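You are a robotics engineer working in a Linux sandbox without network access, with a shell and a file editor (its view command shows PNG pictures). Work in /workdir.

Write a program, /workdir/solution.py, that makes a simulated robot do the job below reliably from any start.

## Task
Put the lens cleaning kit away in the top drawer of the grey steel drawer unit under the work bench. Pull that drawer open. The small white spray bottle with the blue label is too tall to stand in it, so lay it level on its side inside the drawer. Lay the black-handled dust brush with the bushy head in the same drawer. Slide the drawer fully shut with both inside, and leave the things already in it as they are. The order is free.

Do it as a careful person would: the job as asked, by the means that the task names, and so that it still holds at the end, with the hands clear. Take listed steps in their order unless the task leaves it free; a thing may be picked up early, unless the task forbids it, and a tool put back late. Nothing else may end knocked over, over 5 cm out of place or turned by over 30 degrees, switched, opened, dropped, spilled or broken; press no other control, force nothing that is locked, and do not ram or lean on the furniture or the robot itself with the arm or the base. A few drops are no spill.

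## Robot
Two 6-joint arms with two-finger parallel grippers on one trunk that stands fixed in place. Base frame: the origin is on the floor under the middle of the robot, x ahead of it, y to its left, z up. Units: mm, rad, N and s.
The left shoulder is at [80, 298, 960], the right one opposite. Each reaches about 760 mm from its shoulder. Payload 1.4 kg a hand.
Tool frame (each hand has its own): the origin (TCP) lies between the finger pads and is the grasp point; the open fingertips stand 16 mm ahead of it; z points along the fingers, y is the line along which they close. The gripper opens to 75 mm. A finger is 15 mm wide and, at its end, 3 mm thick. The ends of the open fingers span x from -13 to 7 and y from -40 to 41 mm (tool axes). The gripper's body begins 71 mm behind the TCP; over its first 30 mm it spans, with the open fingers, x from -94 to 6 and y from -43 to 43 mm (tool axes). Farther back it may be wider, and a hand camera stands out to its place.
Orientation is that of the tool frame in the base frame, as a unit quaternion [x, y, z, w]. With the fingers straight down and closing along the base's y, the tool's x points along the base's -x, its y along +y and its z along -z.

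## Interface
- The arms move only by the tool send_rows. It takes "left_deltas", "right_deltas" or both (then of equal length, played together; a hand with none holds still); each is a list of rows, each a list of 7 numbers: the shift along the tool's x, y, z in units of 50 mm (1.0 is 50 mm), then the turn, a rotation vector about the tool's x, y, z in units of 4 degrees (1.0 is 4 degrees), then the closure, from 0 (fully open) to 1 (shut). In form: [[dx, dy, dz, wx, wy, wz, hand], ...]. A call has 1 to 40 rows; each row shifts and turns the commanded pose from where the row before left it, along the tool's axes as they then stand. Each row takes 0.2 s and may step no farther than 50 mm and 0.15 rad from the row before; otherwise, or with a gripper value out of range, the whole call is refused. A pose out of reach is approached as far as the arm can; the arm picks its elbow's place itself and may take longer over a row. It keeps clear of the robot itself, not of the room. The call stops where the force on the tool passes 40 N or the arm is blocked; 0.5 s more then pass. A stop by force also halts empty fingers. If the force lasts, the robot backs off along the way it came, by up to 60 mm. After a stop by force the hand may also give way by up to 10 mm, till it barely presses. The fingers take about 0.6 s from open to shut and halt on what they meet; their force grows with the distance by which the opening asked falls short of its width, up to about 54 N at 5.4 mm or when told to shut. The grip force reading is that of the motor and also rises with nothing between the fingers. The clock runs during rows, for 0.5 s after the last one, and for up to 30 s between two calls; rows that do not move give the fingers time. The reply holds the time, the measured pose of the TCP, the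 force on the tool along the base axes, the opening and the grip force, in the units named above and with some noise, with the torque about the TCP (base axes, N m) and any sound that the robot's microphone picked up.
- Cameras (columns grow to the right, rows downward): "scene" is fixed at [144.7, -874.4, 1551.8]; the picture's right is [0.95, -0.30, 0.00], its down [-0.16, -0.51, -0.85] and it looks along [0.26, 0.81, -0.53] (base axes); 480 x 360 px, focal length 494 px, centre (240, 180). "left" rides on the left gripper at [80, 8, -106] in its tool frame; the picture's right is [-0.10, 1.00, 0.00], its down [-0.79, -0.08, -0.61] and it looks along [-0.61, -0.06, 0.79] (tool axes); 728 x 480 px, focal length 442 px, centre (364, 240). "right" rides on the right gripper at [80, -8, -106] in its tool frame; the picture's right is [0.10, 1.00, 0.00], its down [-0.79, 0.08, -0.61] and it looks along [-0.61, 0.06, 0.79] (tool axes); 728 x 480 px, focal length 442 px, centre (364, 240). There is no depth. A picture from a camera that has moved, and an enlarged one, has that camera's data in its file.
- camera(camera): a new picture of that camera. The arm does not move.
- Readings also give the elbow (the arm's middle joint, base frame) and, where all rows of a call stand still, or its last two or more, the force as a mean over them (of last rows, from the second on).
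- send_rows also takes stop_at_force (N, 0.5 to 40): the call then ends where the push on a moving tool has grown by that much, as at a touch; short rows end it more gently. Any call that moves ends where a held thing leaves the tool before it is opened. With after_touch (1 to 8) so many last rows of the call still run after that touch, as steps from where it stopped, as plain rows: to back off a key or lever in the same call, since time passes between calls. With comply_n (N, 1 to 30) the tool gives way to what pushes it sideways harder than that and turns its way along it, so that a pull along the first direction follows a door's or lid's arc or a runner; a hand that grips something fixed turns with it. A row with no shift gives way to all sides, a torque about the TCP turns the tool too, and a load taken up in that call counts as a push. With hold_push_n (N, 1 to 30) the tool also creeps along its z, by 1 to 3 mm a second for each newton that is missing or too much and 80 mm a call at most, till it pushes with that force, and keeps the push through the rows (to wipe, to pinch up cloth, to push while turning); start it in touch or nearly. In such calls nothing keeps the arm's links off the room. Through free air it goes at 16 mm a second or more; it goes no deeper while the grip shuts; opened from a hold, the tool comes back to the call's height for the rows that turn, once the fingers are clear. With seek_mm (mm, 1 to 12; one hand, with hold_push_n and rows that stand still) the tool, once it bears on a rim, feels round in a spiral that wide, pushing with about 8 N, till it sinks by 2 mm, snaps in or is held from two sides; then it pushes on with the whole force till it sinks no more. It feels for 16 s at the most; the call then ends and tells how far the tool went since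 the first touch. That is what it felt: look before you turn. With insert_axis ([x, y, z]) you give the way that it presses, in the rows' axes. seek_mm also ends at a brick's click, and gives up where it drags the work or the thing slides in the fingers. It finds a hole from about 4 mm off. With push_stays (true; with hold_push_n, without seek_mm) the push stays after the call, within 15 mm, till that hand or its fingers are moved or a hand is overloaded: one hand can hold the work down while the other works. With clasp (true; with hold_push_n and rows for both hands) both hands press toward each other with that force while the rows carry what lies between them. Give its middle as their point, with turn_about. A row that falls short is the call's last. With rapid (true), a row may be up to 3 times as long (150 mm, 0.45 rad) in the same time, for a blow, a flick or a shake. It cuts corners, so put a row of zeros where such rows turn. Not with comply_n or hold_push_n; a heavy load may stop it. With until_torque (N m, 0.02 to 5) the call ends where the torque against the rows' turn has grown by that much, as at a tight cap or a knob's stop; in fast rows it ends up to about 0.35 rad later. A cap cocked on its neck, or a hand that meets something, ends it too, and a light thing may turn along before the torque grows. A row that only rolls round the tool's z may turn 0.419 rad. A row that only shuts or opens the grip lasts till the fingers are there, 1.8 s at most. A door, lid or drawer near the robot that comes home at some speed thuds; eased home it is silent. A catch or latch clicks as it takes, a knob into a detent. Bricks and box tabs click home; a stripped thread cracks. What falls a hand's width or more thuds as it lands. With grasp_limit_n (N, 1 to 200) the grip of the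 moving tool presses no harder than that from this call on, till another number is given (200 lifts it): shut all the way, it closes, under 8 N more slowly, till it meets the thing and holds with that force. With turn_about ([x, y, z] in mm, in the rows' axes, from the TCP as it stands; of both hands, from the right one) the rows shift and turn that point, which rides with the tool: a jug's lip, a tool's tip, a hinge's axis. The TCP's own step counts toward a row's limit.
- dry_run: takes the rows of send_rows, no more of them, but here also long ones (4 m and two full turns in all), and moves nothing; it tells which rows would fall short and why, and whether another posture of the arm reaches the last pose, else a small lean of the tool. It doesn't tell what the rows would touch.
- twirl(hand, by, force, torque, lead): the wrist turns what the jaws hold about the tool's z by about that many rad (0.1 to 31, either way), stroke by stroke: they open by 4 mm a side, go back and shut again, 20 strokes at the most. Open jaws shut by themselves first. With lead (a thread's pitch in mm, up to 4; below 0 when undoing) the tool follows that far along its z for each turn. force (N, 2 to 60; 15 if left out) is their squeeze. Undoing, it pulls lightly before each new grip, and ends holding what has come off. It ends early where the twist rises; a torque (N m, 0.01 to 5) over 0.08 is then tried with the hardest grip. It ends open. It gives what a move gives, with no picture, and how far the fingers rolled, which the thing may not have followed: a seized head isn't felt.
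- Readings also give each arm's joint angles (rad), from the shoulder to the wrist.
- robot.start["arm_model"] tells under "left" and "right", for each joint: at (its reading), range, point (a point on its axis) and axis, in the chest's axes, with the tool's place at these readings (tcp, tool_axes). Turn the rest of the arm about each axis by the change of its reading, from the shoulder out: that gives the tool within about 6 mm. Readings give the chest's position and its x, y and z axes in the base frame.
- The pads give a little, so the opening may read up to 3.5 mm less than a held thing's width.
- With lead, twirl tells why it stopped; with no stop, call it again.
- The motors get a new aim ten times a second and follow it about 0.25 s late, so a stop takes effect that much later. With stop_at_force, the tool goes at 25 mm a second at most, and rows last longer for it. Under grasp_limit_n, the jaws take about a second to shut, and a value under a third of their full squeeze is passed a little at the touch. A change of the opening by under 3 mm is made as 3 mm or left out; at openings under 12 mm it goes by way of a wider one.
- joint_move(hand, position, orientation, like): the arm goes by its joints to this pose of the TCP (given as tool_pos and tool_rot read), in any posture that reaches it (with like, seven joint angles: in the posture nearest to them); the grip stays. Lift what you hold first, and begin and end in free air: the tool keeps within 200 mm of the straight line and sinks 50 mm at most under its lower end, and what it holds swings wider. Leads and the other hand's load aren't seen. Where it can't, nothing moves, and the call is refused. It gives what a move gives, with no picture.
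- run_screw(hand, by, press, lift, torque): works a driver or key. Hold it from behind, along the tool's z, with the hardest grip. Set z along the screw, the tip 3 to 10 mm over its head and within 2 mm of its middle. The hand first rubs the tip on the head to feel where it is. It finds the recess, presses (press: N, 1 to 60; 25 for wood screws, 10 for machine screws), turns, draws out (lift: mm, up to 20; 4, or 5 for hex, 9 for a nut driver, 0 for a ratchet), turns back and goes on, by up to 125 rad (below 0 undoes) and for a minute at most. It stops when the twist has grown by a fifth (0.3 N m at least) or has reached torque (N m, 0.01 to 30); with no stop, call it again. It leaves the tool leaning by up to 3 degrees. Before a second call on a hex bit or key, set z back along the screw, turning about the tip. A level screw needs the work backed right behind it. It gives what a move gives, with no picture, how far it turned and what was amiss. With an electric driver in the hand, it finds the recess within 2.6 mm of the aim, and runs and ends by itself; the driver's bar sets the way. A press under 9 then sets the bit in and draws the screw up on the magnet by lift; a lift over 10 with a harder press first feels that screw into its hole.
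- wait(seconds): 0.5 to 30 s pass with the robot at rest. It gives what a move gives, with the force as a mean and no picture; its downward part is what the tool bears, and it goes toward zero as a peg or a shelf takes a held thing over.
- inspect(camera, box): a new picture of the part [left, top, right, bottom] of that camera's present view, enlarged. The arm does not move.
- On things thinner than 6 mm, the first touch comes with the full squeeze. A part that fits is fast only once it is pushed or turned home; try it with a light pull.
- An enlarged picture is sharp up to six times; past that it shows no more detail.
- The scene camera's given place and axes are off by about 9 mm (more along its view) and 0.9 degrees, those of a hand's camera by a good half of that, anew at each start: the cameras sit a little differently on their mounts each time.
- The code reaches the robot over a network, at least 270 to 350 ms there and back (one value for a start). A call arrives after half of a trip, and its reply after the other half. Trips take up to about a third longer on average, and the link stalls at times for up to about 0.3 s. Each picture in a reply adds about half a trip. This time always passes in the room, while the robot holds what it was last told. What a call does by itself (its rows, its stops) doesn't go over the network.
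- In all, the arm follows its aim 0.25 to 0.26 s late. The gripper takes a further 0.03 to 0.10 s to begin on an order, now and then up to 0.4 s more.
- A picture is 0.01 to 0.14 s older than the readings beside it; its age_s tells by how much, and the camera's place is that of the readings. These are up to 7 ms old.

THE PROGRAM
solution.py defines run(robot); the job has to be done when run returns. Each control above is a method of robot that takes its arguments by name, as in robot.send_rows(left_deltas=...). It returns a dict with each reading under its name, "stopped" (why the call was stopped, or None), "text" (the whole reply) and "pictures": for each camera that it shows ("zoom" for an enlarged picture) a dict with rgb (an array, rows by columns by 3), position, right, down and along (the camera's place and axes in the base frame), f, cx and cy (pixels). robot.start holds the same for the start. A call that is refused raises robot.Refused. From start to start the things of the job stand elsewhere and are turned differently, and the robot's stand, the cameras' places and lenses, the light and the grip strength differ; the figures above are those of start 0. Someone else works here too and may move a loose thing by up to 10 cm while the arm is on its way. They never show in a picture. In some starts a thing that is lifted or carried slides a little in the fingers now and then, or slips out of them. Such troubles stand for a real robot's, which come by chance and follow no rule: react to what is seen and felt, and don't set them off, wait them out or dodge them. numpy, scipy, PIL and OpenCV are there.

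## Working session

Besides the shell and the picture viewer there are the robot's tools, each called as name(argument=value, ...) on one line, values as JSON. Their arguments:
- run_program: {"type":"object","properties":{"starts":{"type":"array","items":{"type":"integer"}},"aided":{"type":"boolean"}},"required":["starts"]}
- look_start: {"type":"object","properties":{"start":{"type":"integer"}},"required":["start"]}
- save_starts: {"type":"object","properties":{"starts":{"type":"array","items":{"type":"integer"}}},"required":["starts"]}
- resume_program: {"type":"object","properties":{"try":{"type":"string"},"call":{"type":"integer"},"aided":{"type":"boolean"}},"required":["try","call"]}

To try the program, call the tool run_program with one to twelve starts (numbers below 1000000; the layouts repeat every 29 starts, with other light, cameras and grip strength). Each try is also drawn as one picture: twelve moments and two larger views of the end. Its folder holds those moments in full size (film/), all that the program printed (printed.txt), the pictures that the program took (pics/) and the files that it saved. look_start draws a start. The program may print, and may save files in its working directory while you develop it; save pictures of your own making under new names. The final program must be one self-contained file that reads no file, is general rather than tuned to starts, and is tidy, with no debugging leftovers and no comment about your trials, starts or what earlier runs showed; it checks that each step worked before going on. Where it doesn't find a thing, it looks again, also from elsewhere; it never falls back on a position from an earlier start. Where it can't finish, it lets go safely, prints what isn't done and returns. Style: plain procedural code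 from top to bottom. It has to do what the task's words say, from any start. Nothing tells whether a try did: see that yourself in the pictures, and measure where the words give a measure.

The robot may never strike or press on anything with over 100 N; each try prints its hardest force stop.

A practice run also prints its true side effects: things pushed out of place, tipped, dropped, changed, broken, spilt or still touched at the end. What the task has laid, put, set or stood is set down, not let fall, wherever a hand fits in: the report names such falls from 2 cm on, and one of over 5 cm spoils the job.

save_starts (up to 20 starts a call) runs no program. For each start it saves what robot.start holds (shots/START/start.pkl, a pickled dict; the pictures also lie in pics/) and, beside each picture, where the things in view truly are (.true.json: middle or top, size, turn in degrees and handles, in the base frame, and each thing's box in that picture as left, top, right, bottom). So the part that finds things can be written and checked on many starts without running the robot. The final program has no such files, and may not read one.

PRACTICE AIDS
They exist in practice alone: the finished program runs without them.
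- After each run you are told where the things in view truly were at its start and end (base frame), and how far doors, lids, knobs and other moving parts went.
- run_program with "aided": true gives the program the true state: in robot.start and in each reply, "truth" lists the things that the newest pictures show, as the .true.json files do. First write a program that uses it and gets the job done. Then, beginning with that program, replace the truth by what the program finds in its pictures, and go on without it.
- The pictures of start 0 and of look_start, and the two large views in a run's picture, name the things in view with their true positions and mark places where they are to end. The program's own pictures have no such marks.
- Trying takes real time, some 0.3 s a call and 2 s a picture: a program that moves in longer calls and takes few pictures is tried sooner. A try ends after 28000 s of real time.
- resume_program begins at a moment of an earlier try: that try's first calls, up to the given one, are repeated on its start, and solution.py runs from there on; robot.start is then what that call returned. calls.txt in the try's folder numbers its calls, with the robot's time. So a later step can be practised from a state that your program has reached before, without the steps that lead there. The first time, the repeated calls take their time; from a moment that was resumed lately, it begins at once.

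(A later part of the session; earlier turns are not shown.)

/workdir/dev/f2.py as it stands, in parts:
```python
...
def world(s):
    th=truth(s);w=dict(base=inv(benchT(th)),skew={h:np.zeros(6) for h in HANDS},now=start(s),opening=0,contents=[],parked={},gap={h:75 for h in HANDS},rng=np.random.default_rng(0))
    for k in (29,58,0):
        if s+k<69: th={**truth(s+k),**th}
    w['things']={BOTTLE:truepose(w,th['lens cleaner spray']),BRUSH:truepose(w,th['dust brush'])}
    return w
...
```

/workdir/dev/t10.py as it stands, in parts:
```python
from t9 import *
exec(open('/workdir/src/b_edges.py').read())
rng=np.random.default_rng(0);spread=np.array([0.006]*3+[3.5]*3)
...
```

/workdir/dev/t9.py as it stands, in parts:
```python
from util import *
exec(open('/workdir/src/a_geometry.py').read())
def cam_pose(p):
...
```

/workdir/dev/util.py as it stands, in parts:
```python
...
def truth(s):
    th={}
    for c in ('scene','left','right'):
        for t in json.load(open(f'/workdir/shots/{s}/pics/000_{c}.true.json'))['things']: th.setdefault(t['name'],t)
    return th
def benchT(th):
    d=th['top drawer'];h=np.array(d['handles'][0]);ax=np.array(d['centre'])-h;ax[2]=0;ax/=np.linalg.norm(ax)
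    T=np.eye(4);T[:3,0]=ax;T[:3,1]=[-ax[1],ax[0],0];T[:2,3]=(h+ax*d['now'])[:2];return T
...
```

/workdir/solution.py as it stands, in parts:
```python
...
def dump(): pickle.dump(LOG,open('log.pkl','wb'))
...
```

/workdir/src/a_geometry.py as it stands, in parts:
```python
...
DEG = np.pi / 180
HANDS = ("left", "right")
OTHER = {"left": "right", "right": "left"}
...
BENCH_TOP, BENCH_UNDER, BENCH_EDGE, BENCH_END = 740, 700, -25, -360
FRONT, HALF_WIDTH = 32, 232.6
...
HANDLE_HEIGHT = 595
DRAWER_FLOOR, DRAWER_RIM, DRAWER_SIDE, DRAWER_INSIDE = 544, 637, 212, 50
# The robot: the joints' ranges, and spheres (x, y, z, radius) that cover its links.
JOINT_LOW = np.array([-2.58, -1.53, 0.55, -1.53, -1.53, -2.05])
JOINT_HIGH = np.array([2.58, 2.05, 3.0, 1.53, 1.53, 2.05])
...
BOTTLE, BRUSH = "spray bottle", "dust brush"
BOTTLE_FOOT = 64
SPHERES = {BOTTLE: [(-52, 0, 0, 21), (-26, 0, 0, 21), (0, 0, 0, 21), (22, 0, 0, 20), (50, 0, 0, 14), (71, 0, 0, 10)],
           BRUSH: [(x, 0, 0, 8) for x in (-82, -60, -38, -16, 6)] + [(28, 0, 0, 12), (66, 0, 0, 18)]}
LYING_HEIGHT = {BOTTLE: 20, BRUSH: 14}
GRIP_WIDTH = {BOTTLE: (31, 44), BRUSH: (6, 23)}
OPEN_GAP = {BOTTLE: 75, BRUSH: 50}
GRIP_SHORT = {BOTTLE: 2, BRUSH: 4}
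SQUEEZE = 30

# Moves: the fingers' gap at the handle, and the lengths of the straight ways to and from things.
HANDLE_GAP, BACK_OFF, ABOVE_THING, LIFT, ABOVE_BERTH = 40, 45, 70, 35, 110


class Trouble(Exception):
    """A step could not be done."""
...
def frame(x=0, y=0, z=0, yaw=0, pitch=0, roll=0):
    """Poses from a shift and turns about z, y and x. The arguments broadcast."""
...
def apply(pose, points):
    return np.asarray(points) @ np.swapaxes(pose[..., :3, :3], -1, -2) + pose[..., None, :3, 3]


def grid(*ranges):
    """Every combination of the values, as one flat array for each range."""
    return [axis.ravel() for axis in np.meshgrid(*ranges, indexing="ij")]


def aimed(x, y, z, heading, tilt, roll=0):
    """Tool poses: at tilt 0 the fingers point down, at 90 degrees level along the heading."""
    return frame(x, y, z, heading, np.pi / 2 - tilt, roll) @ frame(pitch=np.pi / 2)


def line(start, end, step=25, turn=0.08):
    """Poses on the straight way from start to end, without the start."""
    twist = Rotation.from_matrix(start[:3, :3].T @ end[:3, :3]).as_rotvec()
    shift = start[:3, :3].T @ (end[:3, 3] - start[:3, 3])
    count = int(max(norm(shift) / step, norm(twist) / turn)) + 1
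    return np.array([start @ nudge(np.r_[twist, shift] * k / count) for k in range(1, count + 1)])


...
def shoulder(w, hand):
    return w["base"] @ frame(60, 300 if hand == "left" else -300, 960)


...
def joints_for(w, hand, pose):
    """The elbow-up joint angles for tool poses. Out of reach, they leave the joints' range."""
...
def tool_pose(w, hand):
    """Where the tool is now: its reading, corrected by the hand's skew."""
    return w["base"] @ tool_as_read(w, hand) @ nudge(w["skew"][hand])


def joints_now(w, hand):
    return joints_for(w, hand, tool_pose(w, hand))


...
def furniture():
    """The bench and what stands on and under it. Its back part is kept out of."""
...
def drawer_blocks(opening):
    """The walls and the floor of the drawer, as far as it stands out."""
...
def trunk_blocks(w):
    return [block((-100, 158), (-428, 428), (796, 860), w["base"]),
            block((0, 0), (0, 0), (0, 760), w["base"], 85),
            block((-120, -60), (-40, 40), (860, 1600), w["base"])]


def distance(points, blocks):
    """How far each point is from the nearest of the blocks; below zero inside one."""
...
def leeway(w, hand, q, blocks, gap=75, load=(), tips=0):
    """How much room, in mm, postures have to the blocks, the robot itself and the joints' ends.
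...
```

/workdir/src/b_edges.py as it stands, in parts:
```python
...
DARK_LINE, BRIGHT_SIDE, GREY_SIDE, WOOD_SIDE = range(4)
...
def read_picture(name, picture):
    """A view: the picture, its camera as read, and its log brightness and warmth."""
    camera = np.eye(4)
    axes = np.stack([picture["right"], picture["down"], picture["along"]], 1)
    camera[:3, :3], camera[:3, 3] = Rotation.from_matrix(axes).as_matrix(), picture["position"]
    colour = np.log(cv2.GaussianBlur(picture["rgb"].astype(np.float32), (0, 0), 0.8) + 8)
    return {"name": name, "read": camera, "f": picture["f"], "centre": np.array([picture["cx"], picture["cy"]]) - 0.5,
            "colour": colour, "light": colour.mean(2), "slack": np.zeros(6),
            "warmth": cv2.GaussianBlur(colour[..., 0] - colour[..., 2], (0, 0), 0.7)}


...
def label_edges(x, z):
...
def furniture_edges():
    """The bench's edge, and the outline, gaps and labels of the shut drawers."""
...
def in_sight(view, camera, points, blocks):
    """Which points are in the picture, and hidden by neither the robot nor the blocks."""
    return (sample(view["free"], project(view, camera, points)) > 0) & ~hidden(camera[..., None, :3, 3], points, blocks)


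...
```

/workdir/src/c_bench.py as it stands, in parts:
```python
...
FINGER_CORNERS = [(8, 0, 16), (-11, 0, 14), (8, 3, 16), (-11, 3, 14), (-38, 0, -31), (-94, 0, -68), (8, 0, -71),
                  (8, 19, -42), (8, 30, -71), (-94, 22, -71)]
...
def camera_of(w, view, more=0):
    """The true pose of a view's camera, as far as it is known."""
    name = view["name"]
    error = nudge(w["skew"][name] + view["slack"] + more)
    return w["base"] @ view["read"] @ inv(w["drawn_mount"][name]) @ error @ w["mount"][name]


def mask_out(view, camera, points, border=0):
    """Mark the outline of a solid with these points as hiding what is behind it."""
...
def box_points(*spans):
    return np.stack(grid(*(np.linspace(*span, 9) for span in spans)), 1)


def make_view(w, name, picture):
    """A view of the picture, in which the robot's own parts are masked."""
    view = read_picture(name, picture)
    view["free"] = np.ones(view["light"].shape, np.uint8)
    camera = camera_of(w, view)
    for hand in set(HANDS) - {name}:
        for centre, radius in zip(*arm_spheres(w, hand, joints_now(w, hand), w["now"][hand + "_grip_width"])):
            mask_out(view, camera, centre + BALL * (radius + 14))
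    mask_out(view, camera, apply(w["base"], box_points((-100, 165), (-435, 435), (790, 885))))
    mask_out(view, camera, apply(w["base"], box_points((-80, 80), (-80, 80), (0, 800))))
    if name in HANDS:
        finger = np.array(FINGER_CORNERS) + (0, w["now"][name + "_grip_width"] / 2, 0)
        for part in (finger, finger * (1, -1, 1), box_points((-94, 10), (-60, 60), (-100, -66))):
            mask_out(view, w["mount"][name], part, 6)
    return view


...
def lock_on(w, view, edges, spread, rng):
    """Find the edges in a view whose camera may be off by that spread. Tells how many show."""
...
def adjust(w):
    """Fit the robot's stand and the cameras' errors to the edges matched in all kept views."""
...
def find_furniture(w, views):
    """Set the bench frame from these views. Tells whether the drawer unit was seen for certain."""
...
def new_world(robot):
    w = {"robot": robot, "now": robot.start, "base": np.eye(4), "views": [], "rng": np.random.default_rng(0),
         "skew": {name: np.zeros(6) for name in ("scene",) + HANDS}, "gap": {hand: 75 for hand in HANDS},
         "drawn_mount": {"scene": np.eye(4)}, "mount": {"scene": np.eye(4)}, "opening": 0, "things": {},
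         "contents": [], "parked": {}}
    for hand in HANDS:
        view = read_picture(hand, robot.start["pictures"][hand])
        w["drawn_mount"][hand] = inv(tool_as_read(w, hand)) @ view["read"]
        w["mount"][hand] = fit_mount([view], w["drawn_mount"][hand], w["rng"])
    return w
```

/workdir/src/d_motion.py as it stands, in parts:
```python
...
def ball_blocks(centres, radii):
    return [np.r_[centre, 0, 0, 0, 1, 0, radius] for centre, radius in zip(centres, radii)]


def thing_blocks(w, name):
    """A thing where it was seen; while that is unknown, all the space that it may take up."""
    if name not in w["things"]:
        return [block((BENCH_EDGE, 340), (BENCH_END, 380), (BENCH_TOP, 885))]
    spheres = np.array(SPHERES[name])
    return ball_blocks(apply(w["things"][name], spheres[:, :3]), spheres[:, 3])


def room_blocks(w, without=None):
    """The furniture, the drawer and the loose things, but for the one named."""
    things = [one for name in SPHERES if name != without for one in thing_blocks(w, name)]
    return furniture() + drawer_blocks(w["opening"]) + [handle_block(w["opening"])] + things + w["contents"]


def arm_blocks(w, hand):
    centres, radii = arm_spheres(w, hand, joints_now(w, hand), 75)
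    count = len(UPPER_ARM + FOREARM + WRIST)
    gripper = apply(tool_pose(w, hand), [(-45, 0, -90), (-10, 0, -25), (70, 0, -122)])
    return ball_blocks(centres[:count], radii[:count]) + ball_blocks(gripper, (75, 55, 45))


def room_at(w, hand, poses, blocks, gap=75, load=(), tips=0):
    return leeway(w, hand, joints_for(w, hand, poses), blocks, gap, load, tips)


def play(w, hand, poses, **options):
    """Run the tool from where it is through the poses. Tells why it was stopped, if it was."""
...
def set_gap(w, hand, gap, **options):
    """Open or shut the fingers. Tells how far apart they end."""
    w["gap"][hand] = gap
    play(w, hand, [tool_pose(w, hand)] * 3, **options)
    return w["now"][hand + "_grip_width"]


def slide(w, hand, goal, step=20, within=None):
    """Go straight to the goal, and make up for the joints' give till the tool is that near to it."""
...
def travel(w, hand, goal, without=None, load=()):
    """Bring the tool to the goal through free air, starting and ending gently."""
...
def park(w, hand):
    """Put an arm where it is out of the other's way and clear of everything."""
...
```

```bash
cd /workdir/dev; cat > f4.py <<'E'
from f2 import *
for s in range(29):
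    w=world(s);out=f'{s} '
    b=w['things'][BOTTLE];br=w['things'][BRUSH]
    for name in (BOTTLE,BRUSH):
        p=w['things'][name];out+=f"{p[:2,3].round()} d {[round(norm((p[:3,3]-shoulder(w,h)[:3,3])[:2])) for h in HANDS]} "
        if name==BOTTLE:
            for up in(0,14):
                r=[]
                for tau in (40,50,60,65,70):
                    hd,sg=grid(np.arange(0,360,5)*DEG,(-1,1))
                    r.append(round(max(room_at(w,h,aimed(p[0,3],p[1,3],p[2,3]+up,hd,sg*tau*DEG),room_blocks(w,name)).max() for h in HANDS)))
                out+=str(r)
            out+=' | '
        else:
            r=[]
            for lean in(0,10,20,30,40):
                roll,hd,ti=grid(np.array([-lean,lean])*DEG,(0,np.pi),np.arange(-50,51,10)*DEG)
                S=np.array([room_at(w,h,frame(z=10)@p@frame(roll=roll)@aimed(0,0,0,hd,ti),room_blocks(w,name),30,tips=60) for h in HANDS]).max(0)
                k=(np.minimum(S,25)-abs(ti)).argmax();r.append(f'{S[k]:.0f}({abs(ti[k])/DEG:.0f})')
            out+=' '.join(r)
    print(out)
E
python3 f4.py
```

```text
0 [159. 107.] d [499, 878] [48, 49, 23, 10, -3][62, 63, 37, 24, 11] | [  75. -103.] d [574, 775] 45(30) 39(20) 37(20) 30(20) 24(10)
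1 [142.   3.] d [689, 705] [-62, -30, 23, 10, -3][-62, -43, 37, 24, 11] | [ 114. -166.] d [735, 604] -62(0) -62(0) 30(0) 31(0) 24(0)
2 [51. 39.] d [525, 650] [48, 49, 51, 52, 51][62, 63, 65, 65, 56] | [136. -74.] d [665, 746] -62(0) -62(0) -62(0) -52(30) 22(0)
3 [ 42. 105.] d [709, 663] [-59, 49, 51, 50, 49][-59, 63, 61, 61, 59] | [ 81. -44.] d [721, 546] 45(30) 43(10) 37(0) 31(0) 24(0)
4 [178. 177.] d [664, 810] [-62, 49, 23, 10, -3][-62, 62, 37, 24, 11] | [  96. -138.] d [729, 605] 42(40) 41(30) 35(30) 29(30) 23(20)
5 [ 0. 59.] d [536, 622] [48, 49, 51, 52, 53][62, 63, 65, 66, 67] | [ 164. -141.] d [782, 698] -62(0) -62(0) -62(0) -62(0) -62(0)
6 [126.  80.] d [660, 781] [-60, 49, 23, 10, -3][-60, 63, 37, 24, 11] | [ 106. -233.] d [776, 633] 32(40) 38(40) 32(40) 29(30) 22(30)
7 [178.  97.] d [514, 758] [48, 49, 23, 10, -3][62, 63, 37, 24, 11] | [125. -81.] d [630, 713] 36(40) 36(40) 32(40) 29(30) 22(30)
8 [163.   6.] d [553, 781] [48, 49, 23, 10, -3][62, 63, 37, 24, 11] | [  50. -245.] d [711, 706] -62(0) -62(0) -62(0) -3(50) 8(50)
9 [ 22. -42.] d [572, 589] [48, 49, 51, 52, 53][62, 63, 65, 66, 67] | [141.  -5.] d [580, 700] 45(30) 37(30) 25(30) 29(30) 22(30)
10 [ 92. 173.] d [380, 616] [48, 49, 35, 24, 13][62, 63, 47, 34, 22] | [ 86. -15.] d [554, 621] 45(30) 37(10) 37(0) 31(0) 24(0)
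11 [148. 144.] d [665, 844] [-62, 49, 23, 10, -3][-62, 62, 37, 24, 11] | [113. -46.] d [688, 716] -62(0) -11(50) 13(50) 12(50) 20(40)
12 [ 32. 219.] d [654, 771] [-50, 49, 51, 52, 53][-58, 63, 65, 66, 67] | [ 112. -202.] d [679, 425] 48(0) 43(0) 37(0) 31(0) 24(0)
13 [  3. 111.] d [631, 624] [48, 49, 51, 52, 53][62, 63, 65, 66, 67] | [149. -10.] d [739, 555] 46(20) 42(20) 37(20) 30(20) 23(20)
14 [105. 108.] d [446, 665] [48, 49, 28, 16, 3][62, 63, 41, 28, 15] | [ 89. -40.] d [565, 646] -12(30) -7(40) -1(10) 28(0) 24(0)
15 [122. 159.] d [796, 718] [-62, -62, -10, 10, -3][-62, -62, -12, 22, 11] | [ 32. -59.] d [682, 485] 48(10) 32(0) 37(0) 31(0) 24(0)
16 [152. 113.] d [355, 906] [48, 49, 23, 10, -3][62, 63, 37, 24, 11] | [ 64. -82.] d [450, 885] 48(0) 43(0) 37(0) 31(0) 24(0)
17 [41. 89.] d [570, 639] [48, 49, 51, 52, 53][62, 63, 65, 66, 65] | [ 118. -264.] d [821, 574] 29(30) 42(20) 38(10) 31(0) 24(0)
18 [ 88. 121.] d [791, 700] [-62, -62, 23, 10, 2][-62, -62, 37, 24, 12] | [124. -35.] d [789, 579] 45(30) 26(20) 37(20) 31(10) 24(10)
19 [49. 20.] d [532, 708] [48, 49, 51, 52, 53][62, 63, 65, 66, 58] | [  29. -180.] d [699, 717] -62(0) -62(0) -62(0) -15(50) 20(40)
20 [162.  55.] d [564, 744] [48, 49, 23, 10, -3][59, 62, 37, 24, 11] | [ 54. -39.] d [613, 663] -7(50) 34(50) 32(40) 26(10) 23(20)
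21 [ 53. 187.] d [408, 659] [48, 49, 51, 52, 49][62, 63, 65, 63, 54] | [ 72. -42.] d [623, 701] 10(50) 36(40) 35(30) 30(20) 23(20)
22 [51. 94.] d [295, 836] [48, 49, 51, 50, 42][62, 63, 65, 57, 48] | [ 69. -53.] d [443, 970] 48(0) 43(0) 36(0) 30(20) 22(30)
23 [ 31. 108.] d [761, 626] [48, 49, 39, 37, 37][62, 63, 50, 46, 40] | [ 110. -156.] d [654, 354] 48(0) 43(0) 37(0) 31(0) 24(0)
24 [110. 156.] d [406, 637] [48, 49, 26, 13, 0][62, 63, 40, 26, 13] | [148. -30.] d [592, 691] -62(0) -30(50) 37(0) 31(0) 24(0)
25 [ 60. 108.] d [561, 684] [48, 49, 51, 50, 42][62, 63, 65, 57, 48] | [ 56. -99.] d [655, 578] 45(30) 27(20) 37(20) 30(20) 24(0)
26 [210. 155.] d [689, 804] [-62, -28, 23, 10, -3][-62, -40, 37, 24, 11] | [ 80. -56.] d [646, 584] 10(50) 36(40) 37(0) 31(0) 24(0)
27 [ 74. 200.] d [844, 578] [48, 49, 41, 30, 24][62, 63, 51, 40, 31] | [142. -60.] d [776, 341] 48(0) 43(0) 37(0) 31(0) 24(0)
28 [155. 117.] d [792, 726] [-62, -62, -62, 10, -3][-62, -62, -62, 14, 11] | [  86. -194.] d [670, 416] 48(0) 43(0) 37(0) 31(0) 24(0)
```

```bash
cd /workdir; python3 - <<'E'
p='/workdir/src/a_geometry.py';s=open(p).read()
s=s.replace("-2.58, -1.53, 0.55,","-2.58, -1.53, 0.45,")
s=s.replace("""# Moves: the fingers' gap at the handle, and the lengths of the straight ways to and from things.
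HANDLE_GAP, BACK_OFF, ABOVE_THING, LIFT, ABOVE_BERTH = 40, 45, 70, 35, 110
""","""# How far the drawer is pulled out, and the lengths of the straight ways to and from things.
WIDE_OPEN, BACK_OFF, ABOVE_THING, LIFT, ABOVE_BERTH = 320, 45, 75, 35, 110
""")
s=s.replace("OPEN_GAP = {BOTTLE: 75, BRUSH: 50}\nGRIP_SHORT = {BOTTLE: 2, BRUSH: 4}\n","OPEN_GAP = {BOTTLE: 75, BRUSH: 44}\nDIAMETER = {BOTTLE: 40, BRUSH: 13}\n")
open(p,'w').write(s)
p='/workdir/src/c_bench.py';s=open(p).read()
s=s.replace('''    if name in HANDS:
        finger = np.array(FINGER_CORNERS) + (0, w["now"][name + "_grip_width"] / 2, 0)
        for part in (finger, finger * (1, -1, 1), box_points((-94, 10), (-60, 60), (-100, -66))):
            mask_out(view, w["mount"][name], part, 6)
    return view
''','''    return view
''')
s=s.replace('''def make_view(w, name, picture):
    """A view of the picture, in which the robot's own parts are masked."""
    view = read_picture(name, picture)
    view["free"] = np.ones(view["light"].shape, np.uint8)
''','''def mask_gripper(view, mount, gap):
    finger = np.array(FINGER_CORNERS) + (0, gap / 2, 0)
    for part in (finger, finger * (1, -1, 1), box_points((-94, 10), (-60, 60), (-100, -66))):
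        mask_out(view, mount, part, 6)


def make_view(w, name, picture):
    """A view of the picture, in which the robot's own parts are masked."""
    view = read_picture(name, picture)
    if name in HANDS:
        mask_gripper(view, w["mount"][name], w["now"][name + "_grip_width"])
''')
s=s.replace('''"contents": [], "parked": {}}''','''"contents": [], "parked": {}, "lens": {}}''')
s=s.replace('''w["drawn_mount"][hand], w["rng"])
''','''w["drawn_mount"][hand], w["rng"])
        mask_gripper(view, w["mount"][hand], 75)
        w["lens"][hand] = view
''')
open(p,'w').write(s)
p='/workdir/src/b_edges.py';s=open(p).read()
s=s.replace('''"light": colour.mean(2), "slack"''','''"light": colour.mean(2), "free": np.ones(colour.shape[:2], np.uint8), "slack"''')
open(p,'w').write(s)
E
cat > src/e_looking.py <<'E'


# ---------------------------------------------------------------- looking

def look(w, name):
    reply = w["robot"].camera(camera=name)
    view = make_view(w, name, reply["pictures"][name])
    log_view(w, view, reply)
    return view


def best_viewpoint(w, hand, points, distances, used=()):
    """The tool pose from which that hand's camera best sees the points, away from used viewpoints."""
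    heading, tilt, roll, away = grid(np.arange(0, 360, 20) * DEG, np.arange(10, 71, 15) * DEG,
                                     np.arange(-180, 180, 30) * DEG, distances)
    cameras = aimed(*points.mean(0), heading, tilt) @ frame(z=-away, yaw=roll) @ frame(roll=-14 * DEG)
    q = joints_for(w, hand, cameras @ inv(w["mount"][hand]))
    room = leeway(w, hand, q, room_blocks(w) + arm_blocks(w, OTHER[hand]))
    if room.max() < 25:
        return -np.inf, None
    cameras, q, away, room = (values[room >= 25] for values in (cameras, q, away, room))
    blocks = furniture() + drawer_blocks(w["opening"]) + trunk_blocks(w) + arm_blocks(w, OTHER[hand])
    score = (100 * in_sight(w["lens"][hand], cameras, points, blocks).mean(1) + 0.5 * np.minimum(room, 45)
             - 0.05 * away - 2 * norm(q - joints_now(w, hand), axis=1))
    for camera in used:
        apart = norm(cameras[:, :3, 3] - camera[:3, 3], axis=1) + 100 * norm(cameras[:, :3, 0] - camera[:3, 0], axis=1)
        score -= 0.2 * np.maximum(330 - apart, 0)
    return score.max(), cameras[score.argmax()] @ inv(w["mount"][hand])


def look_at(w, hands, points, distances, used=()):
    """A view of the points, by whichever of the hands is better placed; None if none can."""
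    choices = [best_viewpoint(w, hand, points, distances, used) + (hand,) for hand in hands]
    _, tool, hand = max(choices, key=lambda choice: choice[0])
    if tool is None:
        return None
    w["gap"][hand] = 75
    travel(w, hand, tool)
    return look(w, hand)


def calibrate(w):
    """Look at the drawers twice with each hand, to learn the stand and the hands' skews."""
    edges = furniture_edges()
    points = edges[(edges[:, 9] != WOOD_SIDE) & (edges[:, 2] > 300), :3][::3]
    for hand in HANDS:
        used = []
        for _ in range(2):
            view = look_at(w, [hand], points, (380, 480, 600), used)
            if view is None:
                break
            used.append(camera_of(w, view))
            count = lock_on(w, view, edges, np.array([2.5 * DEG] * 3 + [15] * 3), w["rng"])
            if count >= 28:
                w["views"].append(view)
                adjust(w)
            log(w, "calibrated", hand, count)
        park(w, hand)
E
python3 - <<'E'
p='/workdir/src/f_steps.py'
open(p,'w').write('''

# ---------------------------------------------------------------- the drawer

def drawer_holds():
    """Ways to hold the shut drawer, each with the fingers' gap, the width of what they grip, rows of
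    tool poses and how awkward these are. The hand can roll along a row without letting go."""
    tilts = np.arange(30, 91, 10) * DEG
    roll, y, yaw, tilt = (values.reshape(-1, len(tilts)) for values in
                          grid((-np.pi / 2, np.pi / 2), (-30, 0, 30), np.arange(-40, 41, 10) * DEG, tilts))
    on_handle = frame(-2, y, HANDLE_HEIGHT, 0, np.pi / 2 - tilt) @ frame(yaw=yaw, roll=roll) @ frame(pitch=np.pi / 2)
    by_handle = 40, 10, on_handle, 10 * abs(yaw) + 0.1 * abs(y) + 15 * abs(tilt - 55 * DEG).clip(0.2) - 3
    y, heading, tilt = (values[:, None] for values in
                        grid(np.arange(-120, 121, 40), (-np.pi / 2, np.pi / 2), np.arange(-30, 31, 15) * DEG))
    on_front = aimed((FRONT + DRAWER_INSIDE) / 2, y, DRAWER_RIM - 8, heading, tilt)
    return by_handle, (60, DRAWER_INSIDE - FRONT, on_front, 0.04 * abs(y) + 8 * abs(tilt))


def drawer_ways(w, hand, hold, openings):
    """For each of the openings in turn, the roomiest way up to it with that hold, and its room."""
    gap, _, grips, awkward = hold
    things = [one for name in SPHERES for one in thing_blocks(w, name) if one[2] > DRAWER_RIM]
    tables, ways = [], []
    for opening in openings:
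        poses, blocks = frame(-opening) @ grips, furniture() + drawer_blocks(opening) + things
        front = box_points((-opening, FRONT - opening), (-HALF_WIDTH, HALF_WIDTH), (DRAWER_FLOOR, DRAWER_RIM))
        most = min(25, distance(front, trunk_blocks(w)).min() - 10)
        held = np.minimum(room_at(w, hand, poses, blocks, gap, tips=20), most) - awkward
        off = np.minimum(room_at(w, hand, poses @ frame(z=-BACK_OFF), blocks, gap), most) - awkward
        tables.append(np.minimum(held, maximum_filter1d(tables[-1], 3) if tables else off))
        ending = np.minimum(tables[-1], off)
        row, column = np.unravel_index(ending.argmax(), ending.shape)
        chosen = [column]
        for table in tables[-2::-1]:
            near = np.clip(chosen[0] + np.array([0, -1, 1]), 0, grips.shape[1] - 1)
            chosen.insert(0, near[np.minimum(table[row, near], ending.max()).argmax()])
        ways.append((ending.max(), frame(-openings[:len(chosen)]) @ grips[row, chosen]))
    return ways


def plan_stroke(w, goal):
    """The hand, hold and way that bring the drawer nearest to that opening."""
    openings = np.linspace(w["opening"], goal, int(abs(goal - w["opening"]) / 20) + 2)
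    plans = [(len(way) + min(room, 14) + (len(way) == len(openings)) * 3 + room / 10, hand, hold, way)
             for hold in drawer_holds() for hand in HANDS
             for room, way in drawer_ways(w, hand, hold, openings)[1:] if room > 6]
    if not plans:
        raise Trouble("no hand can move the drawer any farther")
    return max(plans, key=lambda plan: plan[0])[1:]


def let_go(w, hand, gap, away):
    """Open the fingers to that gap, and draw the tool back along its fingers."""
    set_gap(w, hand, gap)
    slide(w, hand, tool_pose(w, hand) @ frame(z=-away), 12, within=8)


def stroke(w, goal):
    """Take hold of the drawer, move it toward that opening, and let go."""
    hand, (gap, width, _, _), way = plan_stroke(w, goal)
    log(w, "stroke", hand, width, way[0][:3, 3], way[-1][:3, 3])
    park(w, OTHER[hand])
    w["gap"][hand] = gap
    travel(w, hand, way[0] @ frame(z=-BACK_OFF))
    slide(w, hand, way[0] @ frame(z=-BACK_OFF), within=3)
    slide(w, hand, way[0], 12, within=2.5)
    log(w, "at drawer", hand, tool_pose(w, hand)[:3, 3] - way[0][:3, 3])
    set_gap(w, hand, 0, grasp_limit_n=200)
    log(w, "gripped", hand, tool_pose(w, hand)[:3, 3] - way[0][:3, 3])
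    start = tool_pose(w, hand)
    way = frame(*(start[:3, 3] - way[0][:3, 3])) @ way
    play(w, hand, np.concatenate([line(a, b, 12, 0.07) for a, b in zip(way, way[1:])]))
    log(w, "moved", hand, tool_pose(w, hand)[:3, 3] - way[-1][:3, 3])
    for _ in range(7 if goal == 0 and width < 14 else 1):
        play(w, hand, line(tool_pose(w, hand), frame(5) @ tool_pose(w, hand) if goal == 0 else way[-1]))
        log(w, "moved", hand, tool_pose(w, hand)[:3, 3] - way[-1][:3, 3])
    w["opening"] = max(w["opening"] - (tool_pose(w, hand)[0, 3] - start[0, 3]), 0)
    let_go(w, hand, gap, BACK_OFF)
    log(w, "released", hand, w["opening"])


# ---------------------------------------------------------------- putting a thing away

def stands(pose):
    return pose[2, 0] > 0.7


def load_of(name, grip):
    """The spheres over a thing in the tool's frame, when the tool has that pose on it."""
    spheres = np.array(SPHERES[name], float)
    return list(np.c_[apply(inv(grip), spheres[:, :3]), spheres[:, 3]])


def tips_height(tools, gap):
    """How high the lowest corner of the fingers is."""
    return apply(tools, np.c_[np.stack(grid((-13, 7), (-gap / 2 - 3, gap / 2 + 3)), 1), [16] * 4])[..., 2].min(-1)


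def best_berth(w, hand, name, grip):
    """The roomiest pose for the thing in the drawer, when it is held with that grip."""
    x, y, yaw, roll = grid(np.arange(DRAWER_INSIDE + 45 - w["opening"], -40, 20), np.arange(-80, 171, 25),
                           np.arange(0, 360, 22.5) * DEG, (0, -0.2, 0.2))
    berths = frame(x, y, DRAWER_FLOOR + LYING_HEIGHT[name], yaw, 0, roll)
    blocks, gap, load = room_blocks(w, name), DIAMETER[name] + 16, load_of(name, grip)
    walls = [one for one in blocks if one[2] + one[5] + one[8] > DRAWER_FLOOR]
    spheres = np.array(SPHERES[name])
    score = np.minimum((distance(apply(berths, spheres[:, :3]), walls) - spheres[:, 3]).min(1), 35)
    score[(distance(apply(berths, spheres[:, :3]), drawer_blocks(w["opening"])[-1:]) > 25).any(1)] = -99
    for lift, among in ((0, walls), (ABOVE_BERTH, blocks), (ABOVE_BERTH / 2, blocks), (15, walls)):
        good = score > max(score.max() - 40, -10)
        room = room_at(w, hand, frame(z=lift) @ berths[good] @ grip, among, gap, load)
        score[good], score[~good] = np.minimum(score[good], room), -99
    score -= 25 * abs(roll) + 4 * abs(np.sin(yaw)) + 3 * abs(np.sin(2 * yaw))
    return score.max(), berths[score.argmax()]


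def best_take(w, hand, name, grip):
    """The roomiest tool pose that takes the thing with that grip.

    A thing that lies far off is taken with the hand leaning over it and turned a little from its line.
    """
    pose = w["things"][name]
    if stands(pose):
        roll, yaw = grid(np.arange(-180, 180, 5) * DEG, [0])
        tools, awkward = pose @ frame(roll=roll) @ grip, 0
    else:
        roll, yaw = grid(np.arange(-49, 50, 7) * DEG, np.arange(-24, 25, 12) * DEG)
        tools, awkward = pose @ frame(yaw=yaw, roll=roll) @ grip, 22 * abs(roll) + 35 * abs(yaw)
        surface = BENCH_TOP if pose[2, 3] > BENCH_TOP else DRAWER_FLOOR
        tools[:, 2, 3] += np.maximum(surface + 1 - tips_height(tools, DIAMETER[name]), 0)
    blocks = room_blocks(w, name)
    score = np.minimum.reduce([room_at(w, hand, frame(z=0 if stands(pose) else 12) @ tools, blocks, OPEN_GAP[name], tips=25),
                               room_at(w, hand, tools @ frame(z=-ABOVE_THING), blocks),
                               room_at(w, hand, frame(z=LIFT) @ tools, blocks, OPEN_GAP[name])])
    score = np.minimum(score, 30) - awkward - norm(joints_for(w, hand, tools) - joints_now(w, hand), axis=1)
    return score.max(), tools[score.argmax()]


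def plan_transfer(w, name):
    """The hand and the grip with which the thing is best both taken and laid down."""
    standing = stands(w["things"][name])
    tilts = np.array((20, 25, 32, 40, 48) if standing else (0, 12, 24, 36, 45)) * DEG
    plans = []
    for along, heading, tilt in zip(*grid((0, 14) if standing else (0,), (0, np.pi), np.union1d(tilts, -tilts))):
        grip = aimed(along, 0, 0, heading, tilt) @ frame(z=-2)
        plans += [(best_take(w, hand, name, grip)[0], 10 * abs(tilt) + along / 4, hand, grip) for hand in HANDS]
    best = (-30, None, None)
    for room, awkward, hand, grip in sorted(plans, key=lambda plan: plan[1] - plan[0]):
        if room - awkward > best[0] + 1:
            room = min(room, best_berth(w, hand, name, grip)[0] + 8)
            best = max(best, (room - awkward, hand, grip), key=lambda plan: plan[0])
    return best
''')
E
cat > dev/f2.py <<'E'
import sys,time,types;from util import *
for f in('a_geometry','b_edges','c_bench','d_motion','e_looking','f_steps'): exec(open(f'/workdir/src/{f}.py').read())
def truepose(w,t):
    c=apply(w['base'],[t['centre']])[0];yaw=t['yaw']*DEG+np.arctan2(w['base'][1,0],w['base'][0,0])
    if 'spray' in t['name']: return frame(c[0],c[1],BENCH_TOP+BOTTLE_FOOT,0,-np.pi/2)
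    return frame(c[0],c[1],BENCH_TOP+14,yaw)
def world(s):
    th=truth(s);w=dict(base=inv(benchT(th)),skew={h:np.zeros(6) for h in HANDS},now=start(s),opening=0,contents=[],parked={},gap={h:75 for h in HANDS},rng=np.random.default_rng(0))
    for k in (29,58,0):
        if s+k<69: th={**truth(s+k),**th}
    w['things']={BOTTLE:truepose(w,th['lens cleaner spray']),BRUSH:truepose(w,th['dust brush'])}
    return w
def strokes(w,goal):
    out=''
    for _ in range(3):
        if abs(w['opening']-goal)<25: break
        try: hand,hold,way=plan_stroke(w,goal)
        except Trouble: out+='X';break
        w['opening']+=way[0][0,3]-way[-1][0,3];out+=f"{hand[0]}{hold[1]}>{w['opening']:.0f} "
    return out
def one(s):
    w=world(s);t0=time.time();out=f'{s} '+strokes(w,320);o=w['opening']
    w['contents']=ball_blocks([(u-o,-150,545) for u in(115,215,315)],[35]*3)
    for name in(BOTTLE,BRUSH):
        t1=time.time();room,hand,grip=plan_transfer(w,name)
        if hand is None: out+=' | NONE';continue
        a,tool=best_take(w,hand,name,grip);b,berth=best_berth(w,hand,name,grip)
        out+=f' | {hand[0]} {a:.0f} {b:.0f} +{grip[0,3]:.0f} gz {np.degrees(np.arcsin(grip[0,2])):.0f} gx{grip[0,0]:.0f} lean {np.degrees(np.arcsin(tool[2,1])):.0f} mis {np.degrees(np.arcsin(tool[:3,1]@w["things"][name][:3,0])):.0f} berth {berth[:2,3]} {np.degrees(np.arctan2(berth[1,0],berth[0,0])):.0f}'
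        w['things'][name]=berth
    return out+' | '+strokes(w,0)+f' {time.time()-t0:.0f}s'
if __name__=='__main__':
    from multiprocessing import Pool
    for x in Pool(2).map(one,eval(sys.argv[1])): print(x)
E
cd dev; OMP_NUM_THREADS=1 python3 f2.py 'range(29)'
```

```text
0 l10>320  | l 28 31 +1 gz -32 gx-1 lean 0 mis 0 berth [-165.   70.] -90 | l 28 18 +1 gz -24 gx1 lean 0 mis -0 berth [-85.  20.] 90 | l10>0  2s
1 r10>169 l18>320  | l 28 31 +1 gz -32 gx-1 lean -0 mis 0 berth [-165.   20.] 90 | r 20 15 +0 gz -12 gx1 lean 21 mis -0 berth [-125.  -80.] 180 | l18>151 l10>0  2s
2 r10>320  | l 28 26 +1 gz -20 gx-1 lean 0 mis 0 berth [-125.  120.] -135 | l 12 22 +0 gz -0 gx1 lean 35 mis -0 berth [-165.   -5.] -158 | r10>0  2s
3 l10>320  | l 28 31 +1 gz -20 gx-1 lean 0 mis 0 berth [-165.   20.] -90 | r 25 16 +0 gz -12 gx1 lean -7 mis -0 berth [-85.  -5.] -90 | l10>0  1s
4 l10>169 l18>320  | l 28 29 +1 gz -32 gx-1 lean 0 mis 0 berth [-145.   95.] -112 | r 28 18 +-1 gz 36 gx-1 lean 0 mis 0 berth [-105.   20.] 68 | l18>151 l10>0  2s
5 l10>188 l18>320  | l 28 31 +1 gz -20 gx-1 lean 0 mis 0 berth [-165.   70.] -90 | r -2 15 +-0 gz 0 gx-1 lean 49 mis -0 berth [-165.  -55.] 23 | l18>151 l10>0  2s
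6 l10>207 l18>320  | l 28 31 +1 gz -32 gx-1 lean 0 mis 0 berth [-165.   20.] 90 | r 26 13 +-1 gz 36 gx-1 lean 7 mis -0 berth [-85. -80.] 0 | l18>151 l10>0  2s
7 r10>320  | l 28 24 +1 gz -32 gx-1 lean 0 mis 0 berth [-105.  120.] -135 | l 26 20 +1 gz -36 gx1 lean 7 mis -0 berth [-105.  -30.] 135 | r10>0  2s
8 r10>320  | l 28 29 +1 gz -32 gx-1 lean 0 mis 0 berth [-125.   95.] -112 | r -3 18 +0 gz -0 gx1 lean -49 mis -0 berth [-185.  -30.] 112 | r10>0  2s
9 r10>320  | r 28 31 +1 gz -20 gx-1 lean -0 mis 0 berth [-165.   -5.] 90 | l 28 17 +1 gz -24 gx1 lean 0 mis -0 berth [-85.  20.] 90 | r10>0  2s
10 r10>320  | r 28 31 +1 gz -32 gx-1 lean -0 mis 0 berth [-165.   -5.] 90 | l 25 17 +-1 gz 24 gx-1 lean -7 mis -0 berth [-85.  20.] -90 | r10>0  2s
11 l10>207 l18>320  | l 28 31 +1 gz -32 gx-1 lean 0 mis 0 berth [-165.   95.] -90 | l 17 11 +1 gz -45 gx1 lean -28 mis -0 berth [-85.  45.] -112 | l18>151 l10>0  2s
12 l10>320  | l 28 31 +1 gz -20 gx-1 lean 0 mis 0 berth [-165.   -5.] 90 | r 28 18 +-1 gz 36 gx-1 lean 0 mis 0 berth [-85.  70.] 90 | l10>0  2s
13 l10>320  | l 28 31 +1 gz -20 gx-1 lean 0 mis 0 berth [-165.   -5.] 90 | r 29 18 +-1 gz 24 gx-1 lean 0 mis 0 berth [-85.  45.] 90 | l10>0  1s
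14 r10>282 r18>301  | r 28 31 +1 gz -32 gx-1 lean -0 mis 0 berth [-146.2   -5. ] 90 | r 16 10 +-0 gz 0 gx-1 lean 28 mis 0 berth [-86.2  95. ] 112 | r10>0  2s
15 l10>320  | r 22 17 +15 gz -25 gx-1 lean 0 mis 0 berth [-105.  -55.] 158 | r 28 20 +0 gz -12 gx1 lean 0 mis -0 berth [-145.   70.] -45 | l10>0  1s
16 l10>320  | l 27 31 +1 gz -32 gx-1 lean -0 mis 0 berth [-165.   45.] -90 | l 28 19 +-0 gz 0 gx-1 lean 0 mis 0 berth [-85.  -5.] -90 | l10>0  2s
17 r10>169 l18>320  | l 28 31 +1 gz -20 gx-1 lean 0 mis 0 berth [-165.   45.] -90 | r 26 16 +1 gz -24 gx1 lean 7 mis -0 berth [-85.  20.] -90 | l18>151 l10>0  2s
18 l10>320  | r 27 17 +1 gz -32 gx-1 lean 0 mis 0 berth [-105.  -55.] 180 | r 28 21 +1 gz -36 gx1 lean 0 mis -0 berth [-165.   70.] -112 | l10>0  1s
19 r10>320  | r 28 29 +1 gz -20 gx-1 lean -0 mis 0 berth [-145.   -5.] 112 | l 10 14 +1 gz -45 gx1 lean 35 mis -0 berth [-85.  45.] 135 | r10>0  2s
20 r10>320  | l 28 31 +1 gz -40 gx1 lean -0 mis -0 berth [-165.   -5.] 90 | l 16 19 +-0 gz 0 gx-1 lean 28 mis -0 berth [-105.   95.] -90 | r10>0  2s
21 r10>320  | r 28 31 +1 gz -20 gx-1 lean -0 mis 0 berth [-165.   -5.] 90 | l 25 14 +1 gz -36 gx1 lean 7 mis -0 berth [-105.   20.] 90 | r10>0  2s
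22 l10>207 l18>320  | l 27 31 +1 gz -25 gx-1 lean -0 mis 0 berth [-165.   95.] -90 | l 29 23 +-0 gz 0 gx-1 lean 0 mis -0 berth [-105.   20.] -90 | l18>151 l10>0  2s
23 l10>320  | r 28 9 +1 gz -20 gx-1 lean 0 mis 0 berth [-105.  -55.] -135 | l 23 22 +1 gz -45 gx1 lean -14 mis -0 berth [-145.   70.] -112 | l10>0  2s
24 r10>320  | r 28 31 +1 gz -32 gx-1 lean -0 mis 0 berth [-165.   -5.] 90 | l 20 24 +0 gz -0 gx1 lean -21 mis -0 berth [-105.   95.] 90 | r10>0  2s
25 l10>169 l18>320  | r 28 29 +1 gz -20 gx-1 lean 0 mis 0 berth [-185.   20.] -67 | r 26 23 +1 gz -24 gx1 lean -7 mis -0 berth [-105.   70.] -90 | l18>151 l10>0  3s
26 r10>151 l18>320  | l 28 31 +1 gz -32 gx-1 lean 0 mis 0 berth [-165.   95.] -90 | r 22 18 +-0 gz 0 gx-1 lean -14 mis 0 berth [-165.  -55.] 23 | l18>151 r10>0  3s
27 l10>320  | r 28 24 +1 gz -25 gx-1 lean 0 mis 0 berth [-125.   20.] -135 | r 29 19 +-0 gz 0 gx-1 lean 0 mis 0 berth [-145.  -80.] 0 | l10>0  2s
28 l10>320  | r 23 12 +15 gz -25 gx-1 lean 0 mis 0 berth [-105.   -5.] -158 | r 29 19 +-0 gz 0 gx-1 lean 0 mis -0 berth [-145.  -80.] 0 | l10>0  2s
```

```bash
cd /workdir; cat > src/g_run.py <<'E'


def close_in(w, name):
    """Bring an open hand just before the thing, and look at it again from there."""
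    for _ in range(4):
        _, hand, grip = plan_transfer(w, name)
        if hand is None:
            raise Trouble(f"no hand can reach the {name}")
        tool = best_take(w, hand, name, grip)[1]
        park(w, OTHER[hand])
        w["gap"][hand] = 75
        travel(w, hand, tool @ frame(z=-ABOVE_THING))
        slide(w, hand, tool @ frame(z=-ABOVE_THING), within=4)
        before = w["things"][name]
        seen = refind(w, name, look(w, hand))
        log(w, "close in", hand, seen, w["things"][name][:3, 3] - before[:3, 3])
        if not seen:
            locate(w, name)
        elif norm(w["things"][name][:3, 3] - before[:3, 3]) < 15 and w["things"][name][:3, 0] @ before[:3, 0] > 0.98:
            return hand, w["things"][name] @ inv(before) @ tool, grip
    raise Trouble(f"the {name} doesn't stay in its place")


def take(w, name):
    hand, tool, grip = close_in(w, name)
    raised = frame(z=0 if stands(w["things"][name]) else max(BENCH_TOP + 3 - tips_height(tool, OPEN_GAP[name]), 0)) @ tool
    w["gap"][hand] = OPEN_GAP[name]
    slide(w, hand, raised @ frame(z=-30), 15, within=2)
    slide(w, hand, raised, 10, within=2)
    log(w, "at thing", hand, tool_pose(w, hand)[:3, 3] - raised[:3, 3])
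    look(w, hand)
    if not stands(w["things"][name]):
        for _ in range(3):
            play(w, hand, [frame(z=-3) @ tool_pose(w, hand)])
            log(w, "down", hand, tips_height(tool_pose(w, hand), OPEN_GAP[name]))
    set_gap(w, hand, 0, grasp_limit_n=SQUEEZE)
    log(w, "gripped", hand, tool_pose(w, hand)[:3, 3] - tool[:3, 3])
    look(w, hand)
    slide(w, hand, frame(z=LIFT) @ tool_pose(w, hand), 8)
    log(w, "lifted", hand)
    look(w, hand)
    return hand, grip


def lay_down(w, hand, name, grip):
    berth = best_berth(w, hand, name, grip)[1]
    tool = berth @ grip
    travel(w, hand, frame(z=ABOVE_BERTH) @ tool, name, load_of(name, grip))
    slide(w, hand, frame(z=ABOVE_BERTH) @ tool, within=4)
    log(w, "above berth", hand, berth[:3, 3])
    look(w, hand)
    slide(w, hand, frame(z=20) @ tool, 12, within=3)
    log(w, "near berth", hand, tool_pose(w, hand)[:3, 3] - tool[:3, 3])
    look(w, hand)
    for _ in range(8):
        play(w, hand, [frame(z=-4) @ tool_pose(w, hand)])
        log(w, "down", hand, tool_pose(w, hand)[:3, 3] - tool[:3, 3])
    look(w, hand)
    set_gap(w, hand, DIAMETER[name] + 16)
    w["things"][name] = berth
    slide(w, hand, frame(z=ABOVE_BERTH) @ tool_pose(w, hand), 12)
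    set_gap(w, hand, 75)
    look(w, hand)


def run(robot):
    w = new_world(robot)
    views = [make_view(w, name, picture) for name, picture in robot.start["pictures"].items()]
    if not find_furniture(w, views):
        return
    log(w, "found", "left")
    calibrate(w)
    look(w, "scene")
    for name in (BOTTLE, BRUSH):
        locate(w, name)
    for _ in range(3):
        if w["opening"] < WIDE_OPEN - 40:
            stroke(w, WIDE_OPEN)
    inside = np.stack(grid(np.linspace(DRAWER_INSIDE + 60 - w["opening"], -20, 5), np.linspace(-190, 170, 7), [DRAWER_FLOOR + 5]), 1)
    look_at(w, HANDS, inside, (330, 420, 520))
    look(w, "scene")
    w["contents"] = ball_blocks([(u - w["opening"], -150, 545) for u in (115, 215, 315)], [35] * 3)
    for name in (BOTTLE, BRUSH):
        hand, grip = take(w, name)
        lay_down(w, hand, name, grip)
    look_at(w, HANDS, inside, (330, 420, 520))
    look(w, "scene")
    for _ in range(3):
        if w["opening"] > 10:
            stroke(w, 0)
    look_at(w, HANDS, np.array(label_edges(FRONT, LABEL_HEIGHTS[0]) + label_edges(FRONT, LABEL_HEIGHTS[1]))[:, :3], (300, 380, 480))
    for hand in HANDS:
        park(w, hand)
E
cat > src/y_aid.py <<'E'


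def true_thing(w, name, listed):
    for t in listed:
        if t["name"] == {BOTTLE: "lens cleaner spray", BRUSH: "dust brush"}[name]:
            c = apply(w["base"], [t["centre"]])[0]
            yaw = t["yaw"] * DEG + np.arctan2(w["base"][1, 0], w["base"][0, 0])
            if name == BOTTLE:
                return frame(c[0], c[1], BENCH_TOP + BOTTLE_FOOT, 0, -np.pi / 2)
            return frame(c[0], c[1], BENCH_TOP + 14, yaw)


def refind(w, name, view):
    pose = true_thing(w, name, view["truth"])
    if pose is not None:
        w["things"][name] = pose
    return pose is not None


def locate(w, name):
    used = []
    for _ in range(4):
        y = (0, 250) if name == BOTTLE else (-280, 0)
        view = look_at(w, HANDS, np.stack(grid(np.linspace(0, 220, 4), np.linspace(*y, 4), [BENCH_TOP + 40]), 1), (330, 420, 520), used)
        used.append(camera_of(w, view))
        if refind(w, name, view):
            return
E
cat > src/z_dev.py <<'E'


import pickle, re, traceback
np.set_printoptions(precision=1, suppress=True, linewidth=200)
KEPT = []


def log(w, tag, hand, *more):
    r = w["now"]
    force = w["base"][:3, :3] @ r[hand + "_wrist_force"]
    extra = [l for l in r.get("text", "").split("\n") if re.search("sound|heard|stop|short|click|thud|left the", l)]
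    print(f"{r['time_s']:.0f}s", tag, hand, *[round(float(m), 1) if isinstance(m, float) else m for m in more],
          "F", force, "w", r[hand + "_grip_width"], *extra)
    if tag in ("found", "calibrated"):
        for t in w["robot"].start.get("truth", []):
            if t["name"] == "top drawer":
                h = apply(w["base"], [t["handles"][0], t["centre"]])
                print("    stand error", h[0, :2], round(np.degrees(np.arctan2(*(h[1] - h[0])[1::-1])), 1), "skew",
                      *[np.r_[w["skew"][n][:3] / DEG, w["skew"][n][3:]] for n in HANDS])


def log_view(w, view, reply):
    view["truth"] = reply.get("truth", [])
    keep = {k: w[k] for k in ("base", "skew", "mount", "drawn_mount", "opening", "contents")}
    picture = dict(reply["pictures"][view["name"]])
    picture["rgb"] = cv2.imencode(".png", picture["rgb"])[1]
    KEPT.append(dict(keep, name=view["name"], picture=picture, truth=view["truth"], things=dict(w["things"]),
                     now={k: v for k, v in w["now"].items() if k != "pictures"}))
    for t in view["truth"]:
        if t["name"] in ("lens cleaner spray", "dust brush", "top drawer"):
            print("      view", len(KEPT) - 1, view["name"], t["name"], apply(w["base"], [t["centre"]])[0], t.get("tilt"), t.get("foot_top_z"), t.get("now"))


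plain_run = run


def run(robot):
    try:
        plain_run(robot)
    except Exception:
        traceback.print_exc(file=__import__("sys").stdout)
    pickle.dump(KEPT, open("views.pkl", "wb"))
E
cat > build.sh <<'E'
#!/bin/bash
cd /workdir
if [ "$1" = final ]; then cat src/[a-x]_*.py | grep -vE '^\s+log(_view)?\(' > solution.py; else cat src/[a-z]_*.py > solution.py; fi
python3 -c "import solution"; wc -l solution.py
E
chmod +x build.sh; ./build.sh
```

```text
1065 solution.py
```

run_program(starts=[4], aided=true)

```text
start 4: the program ran to its end; ended at 305 s after 139 calls; force stops 0; side effects: none; picture: runs/009_start4/film.png
truly, at the start (base frame, mm): top drawer middle [754.0, 4.0, 560.0], slid to 0.0 (shut 0.0, open 380.0); lens cleaner spray middle [713.0, 180.0, 801.0], turned -154.0 degrees; dust brush middle [643.0, -138.0, 756.0], turned -8.0 degrees; lens cleaner pump head middle [713.0, 180.0, 875.0], slid to -0.0 (shut 0.0, open 5.0)
truly, at the end (base frame, mm): top drawer middle [754.0, 4.0, 560.0], slid to -0.0 (shut 0.0, open 380.0); lens cleaner spray middle [728.0, 140.0, 563.0], turned 164.0 degrees; lens cleaner pump head middle [707.0, 69.0, 563.0], slid to -0.0 (shut 0.0, open 5.0); camera battery middle [830.0, 97.0, 750.0], turned -68.0 degrees; small lens hood middle [844.0, -48.0, 757.0], turned -78.0 degrees; pen middle [862.0, -120.0, 745.0], turned -4.0 degrees; red card case middle [918.0, 95.0, 746.0], turned -78.0 degrees; red card case lid middle [917.0, 95.0, 754.0], turned to -0.0 degrees (shut 0.0, open 125.0)
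truly, parts that move: top drawer slides from 0 (shut) to 380 (open) mm: 0 at the start, 0 to 315 on the way, -0 at the end; lens cleaner pump head slides from 0 (shut) to 5 (open) mm: -0 at the start, -0 to -0 on the way, -0 at the end; second drawer slides from 0 (shut) to 380 (open) mm: 0 at the start, 0 to 0 on the way, 0 at the end; third drawer slides from 0 (shut) to 380 (open) mm: 0 at the start, 0 to 0 on the way, 0 at the end; red card case lid turns from 0 (shut) to 125 (open) degrees: -0 at the start, -0 to -0 on the way, -0 at the end; right cupboard door turns from 0 (shut) to 128 (open) degrees: 118 at the start, 118 to 118 on the way, 118 at the end; cupboard wing latch turns from 0 (shut) to 90 (open) degrees: 90 at the start, 90 to 90 on the way, 90 at the end; camera power dial turns from 0 (shut) to 45 (open) degrees: 0 at the start, 0 to 0 on the way, 0 at the end
9. ] 0 [543.0, 575.0] None
      view 24 right top drawer [-103.5   -6.7  560. ] None None 313.8
      view 24 right lens cleaner spray [-132.4  132.7  563. ] 90 [535.0, 592.0] None
      view 24 right dust brush [-94.6  14.9 559. ] 0 [543.0, 575.0] None
      view 25 right top drawer [-103.5   -6.7  560. ] None None 313.8
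      view 25 right lens cleaner spray [-132.4  132.7  563. ] 90 [535.0, 592.0] None
      view 25 right dust brush [-94.6  14.9 559. ] 0 [543.0, 575.0] None
      view 26 scene top drawer [-103.5   -6.7  560. ] None None 313.8
      view 26 scene lens cleaner spray [-132.4  132.7  563. ] 90 [535.0, 592.0] None
      view 26 scene dust brush [-94.6  14.9 559. ] 0 [543.0, 575.0] None
240s stroke left 18 [-278.1    0.   629. ] [-118.6    0.   629. ] F [-0.   1.9  0.4] w 74.8
261s at drawer left [-0.6  0.5  1.1] F [-1.4  3.1  2.2] w 60.2
263s gripped left [ 2.7 -1.5  0.8] F [ 0.5 -0.5  1.5] w 19.7
267s moved left [-13.3  -0.3  -1.2] F [-11.6  11.3   8.2] w 19.7
268s moved left [-7.6 -0.4 -0.9] F [-7.5  3.9  3.1] w 19.7
274s released left 167.1 F [-2.   3.4 -1. ] w 59.8
274s stroke left 10 [-169.1    0.   595. ] [ -2.   0. 595.] F [-2.   3.4 -1. ] w 59.8
286s at drawer left [-1.2 -0.3  2. ] F [-2.8  3.7  5.3] w 39.8
288s gripped left [ 1.3 -2.2  3.3] F [-1.6  1.8  3.8] w 9.9
293s moved left [-0.1 -4.5 -5.7] F [0.5 1.1 2.1] w 9.9
294s moved left [ 2.4 -2.8 -5.8] F [-4.8  4.8  5.5] w 9.9
295s moved left [ 3.3 -2.8 -6.1] F [-11.6   8.6  13.9] w 9.9
296s moved left [ 3.8 -3.1 -6.2] F [-13.8   6.6  10.3] w 9.9
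297s moved left [ 4.  -3.6 -6.4] F [-14.8   6.2  10.3] w 9.9
298s moved left [ 4.5 -3.5 -6.4] F [-17.6   6.3  11. ] w 9.9
299s moved left [ 5.  -3.2 -6.4] F [-20.7   6.5  11.4] w 9.9
300s moved left [ 5.7 -3.5 -6.2] F [-18.4   2.4   6.4] w 9.9
305s released left 0 F [-3.1  4.3  3. ] w 39.8
Traceback (most recent call last):
  File "solution.py", line 1062, in run
    plain_run(robot)
    ~~~~~~~~~^^^^^^^
  File "solution.py", line 994, in run
    look_at(w, HANDS, np.array(label_edges(FRONT, LABEL_HEIGHTS[0]) + label_edges(FRONT, LABEL_HEIGHTS[1]))[:, :3], (300, 380, 480))
    ~~~~~~~^^^^^^^^^^^^^^^^^^^^^^^^^^^^^^^^^^^^^^^^^^^^^^^^^^^^^^^^^^^^^^^^^^^^^^^^^^^^^^^^^^^^^^^^^^^^^^^^^^^^^^^^^^^^^^^^^^^^^^^^^
  File "solution.py", line 731, in look_at
    travel(w, hand, tool)
    ~~~~~~^^^^^^^^^^^^^^^
  File "solution.py", line 667, in travel
    raise Trouble(f"the {hand} arm has no clear way")
<run_path>.Trouble: the left arm has no clear way
```

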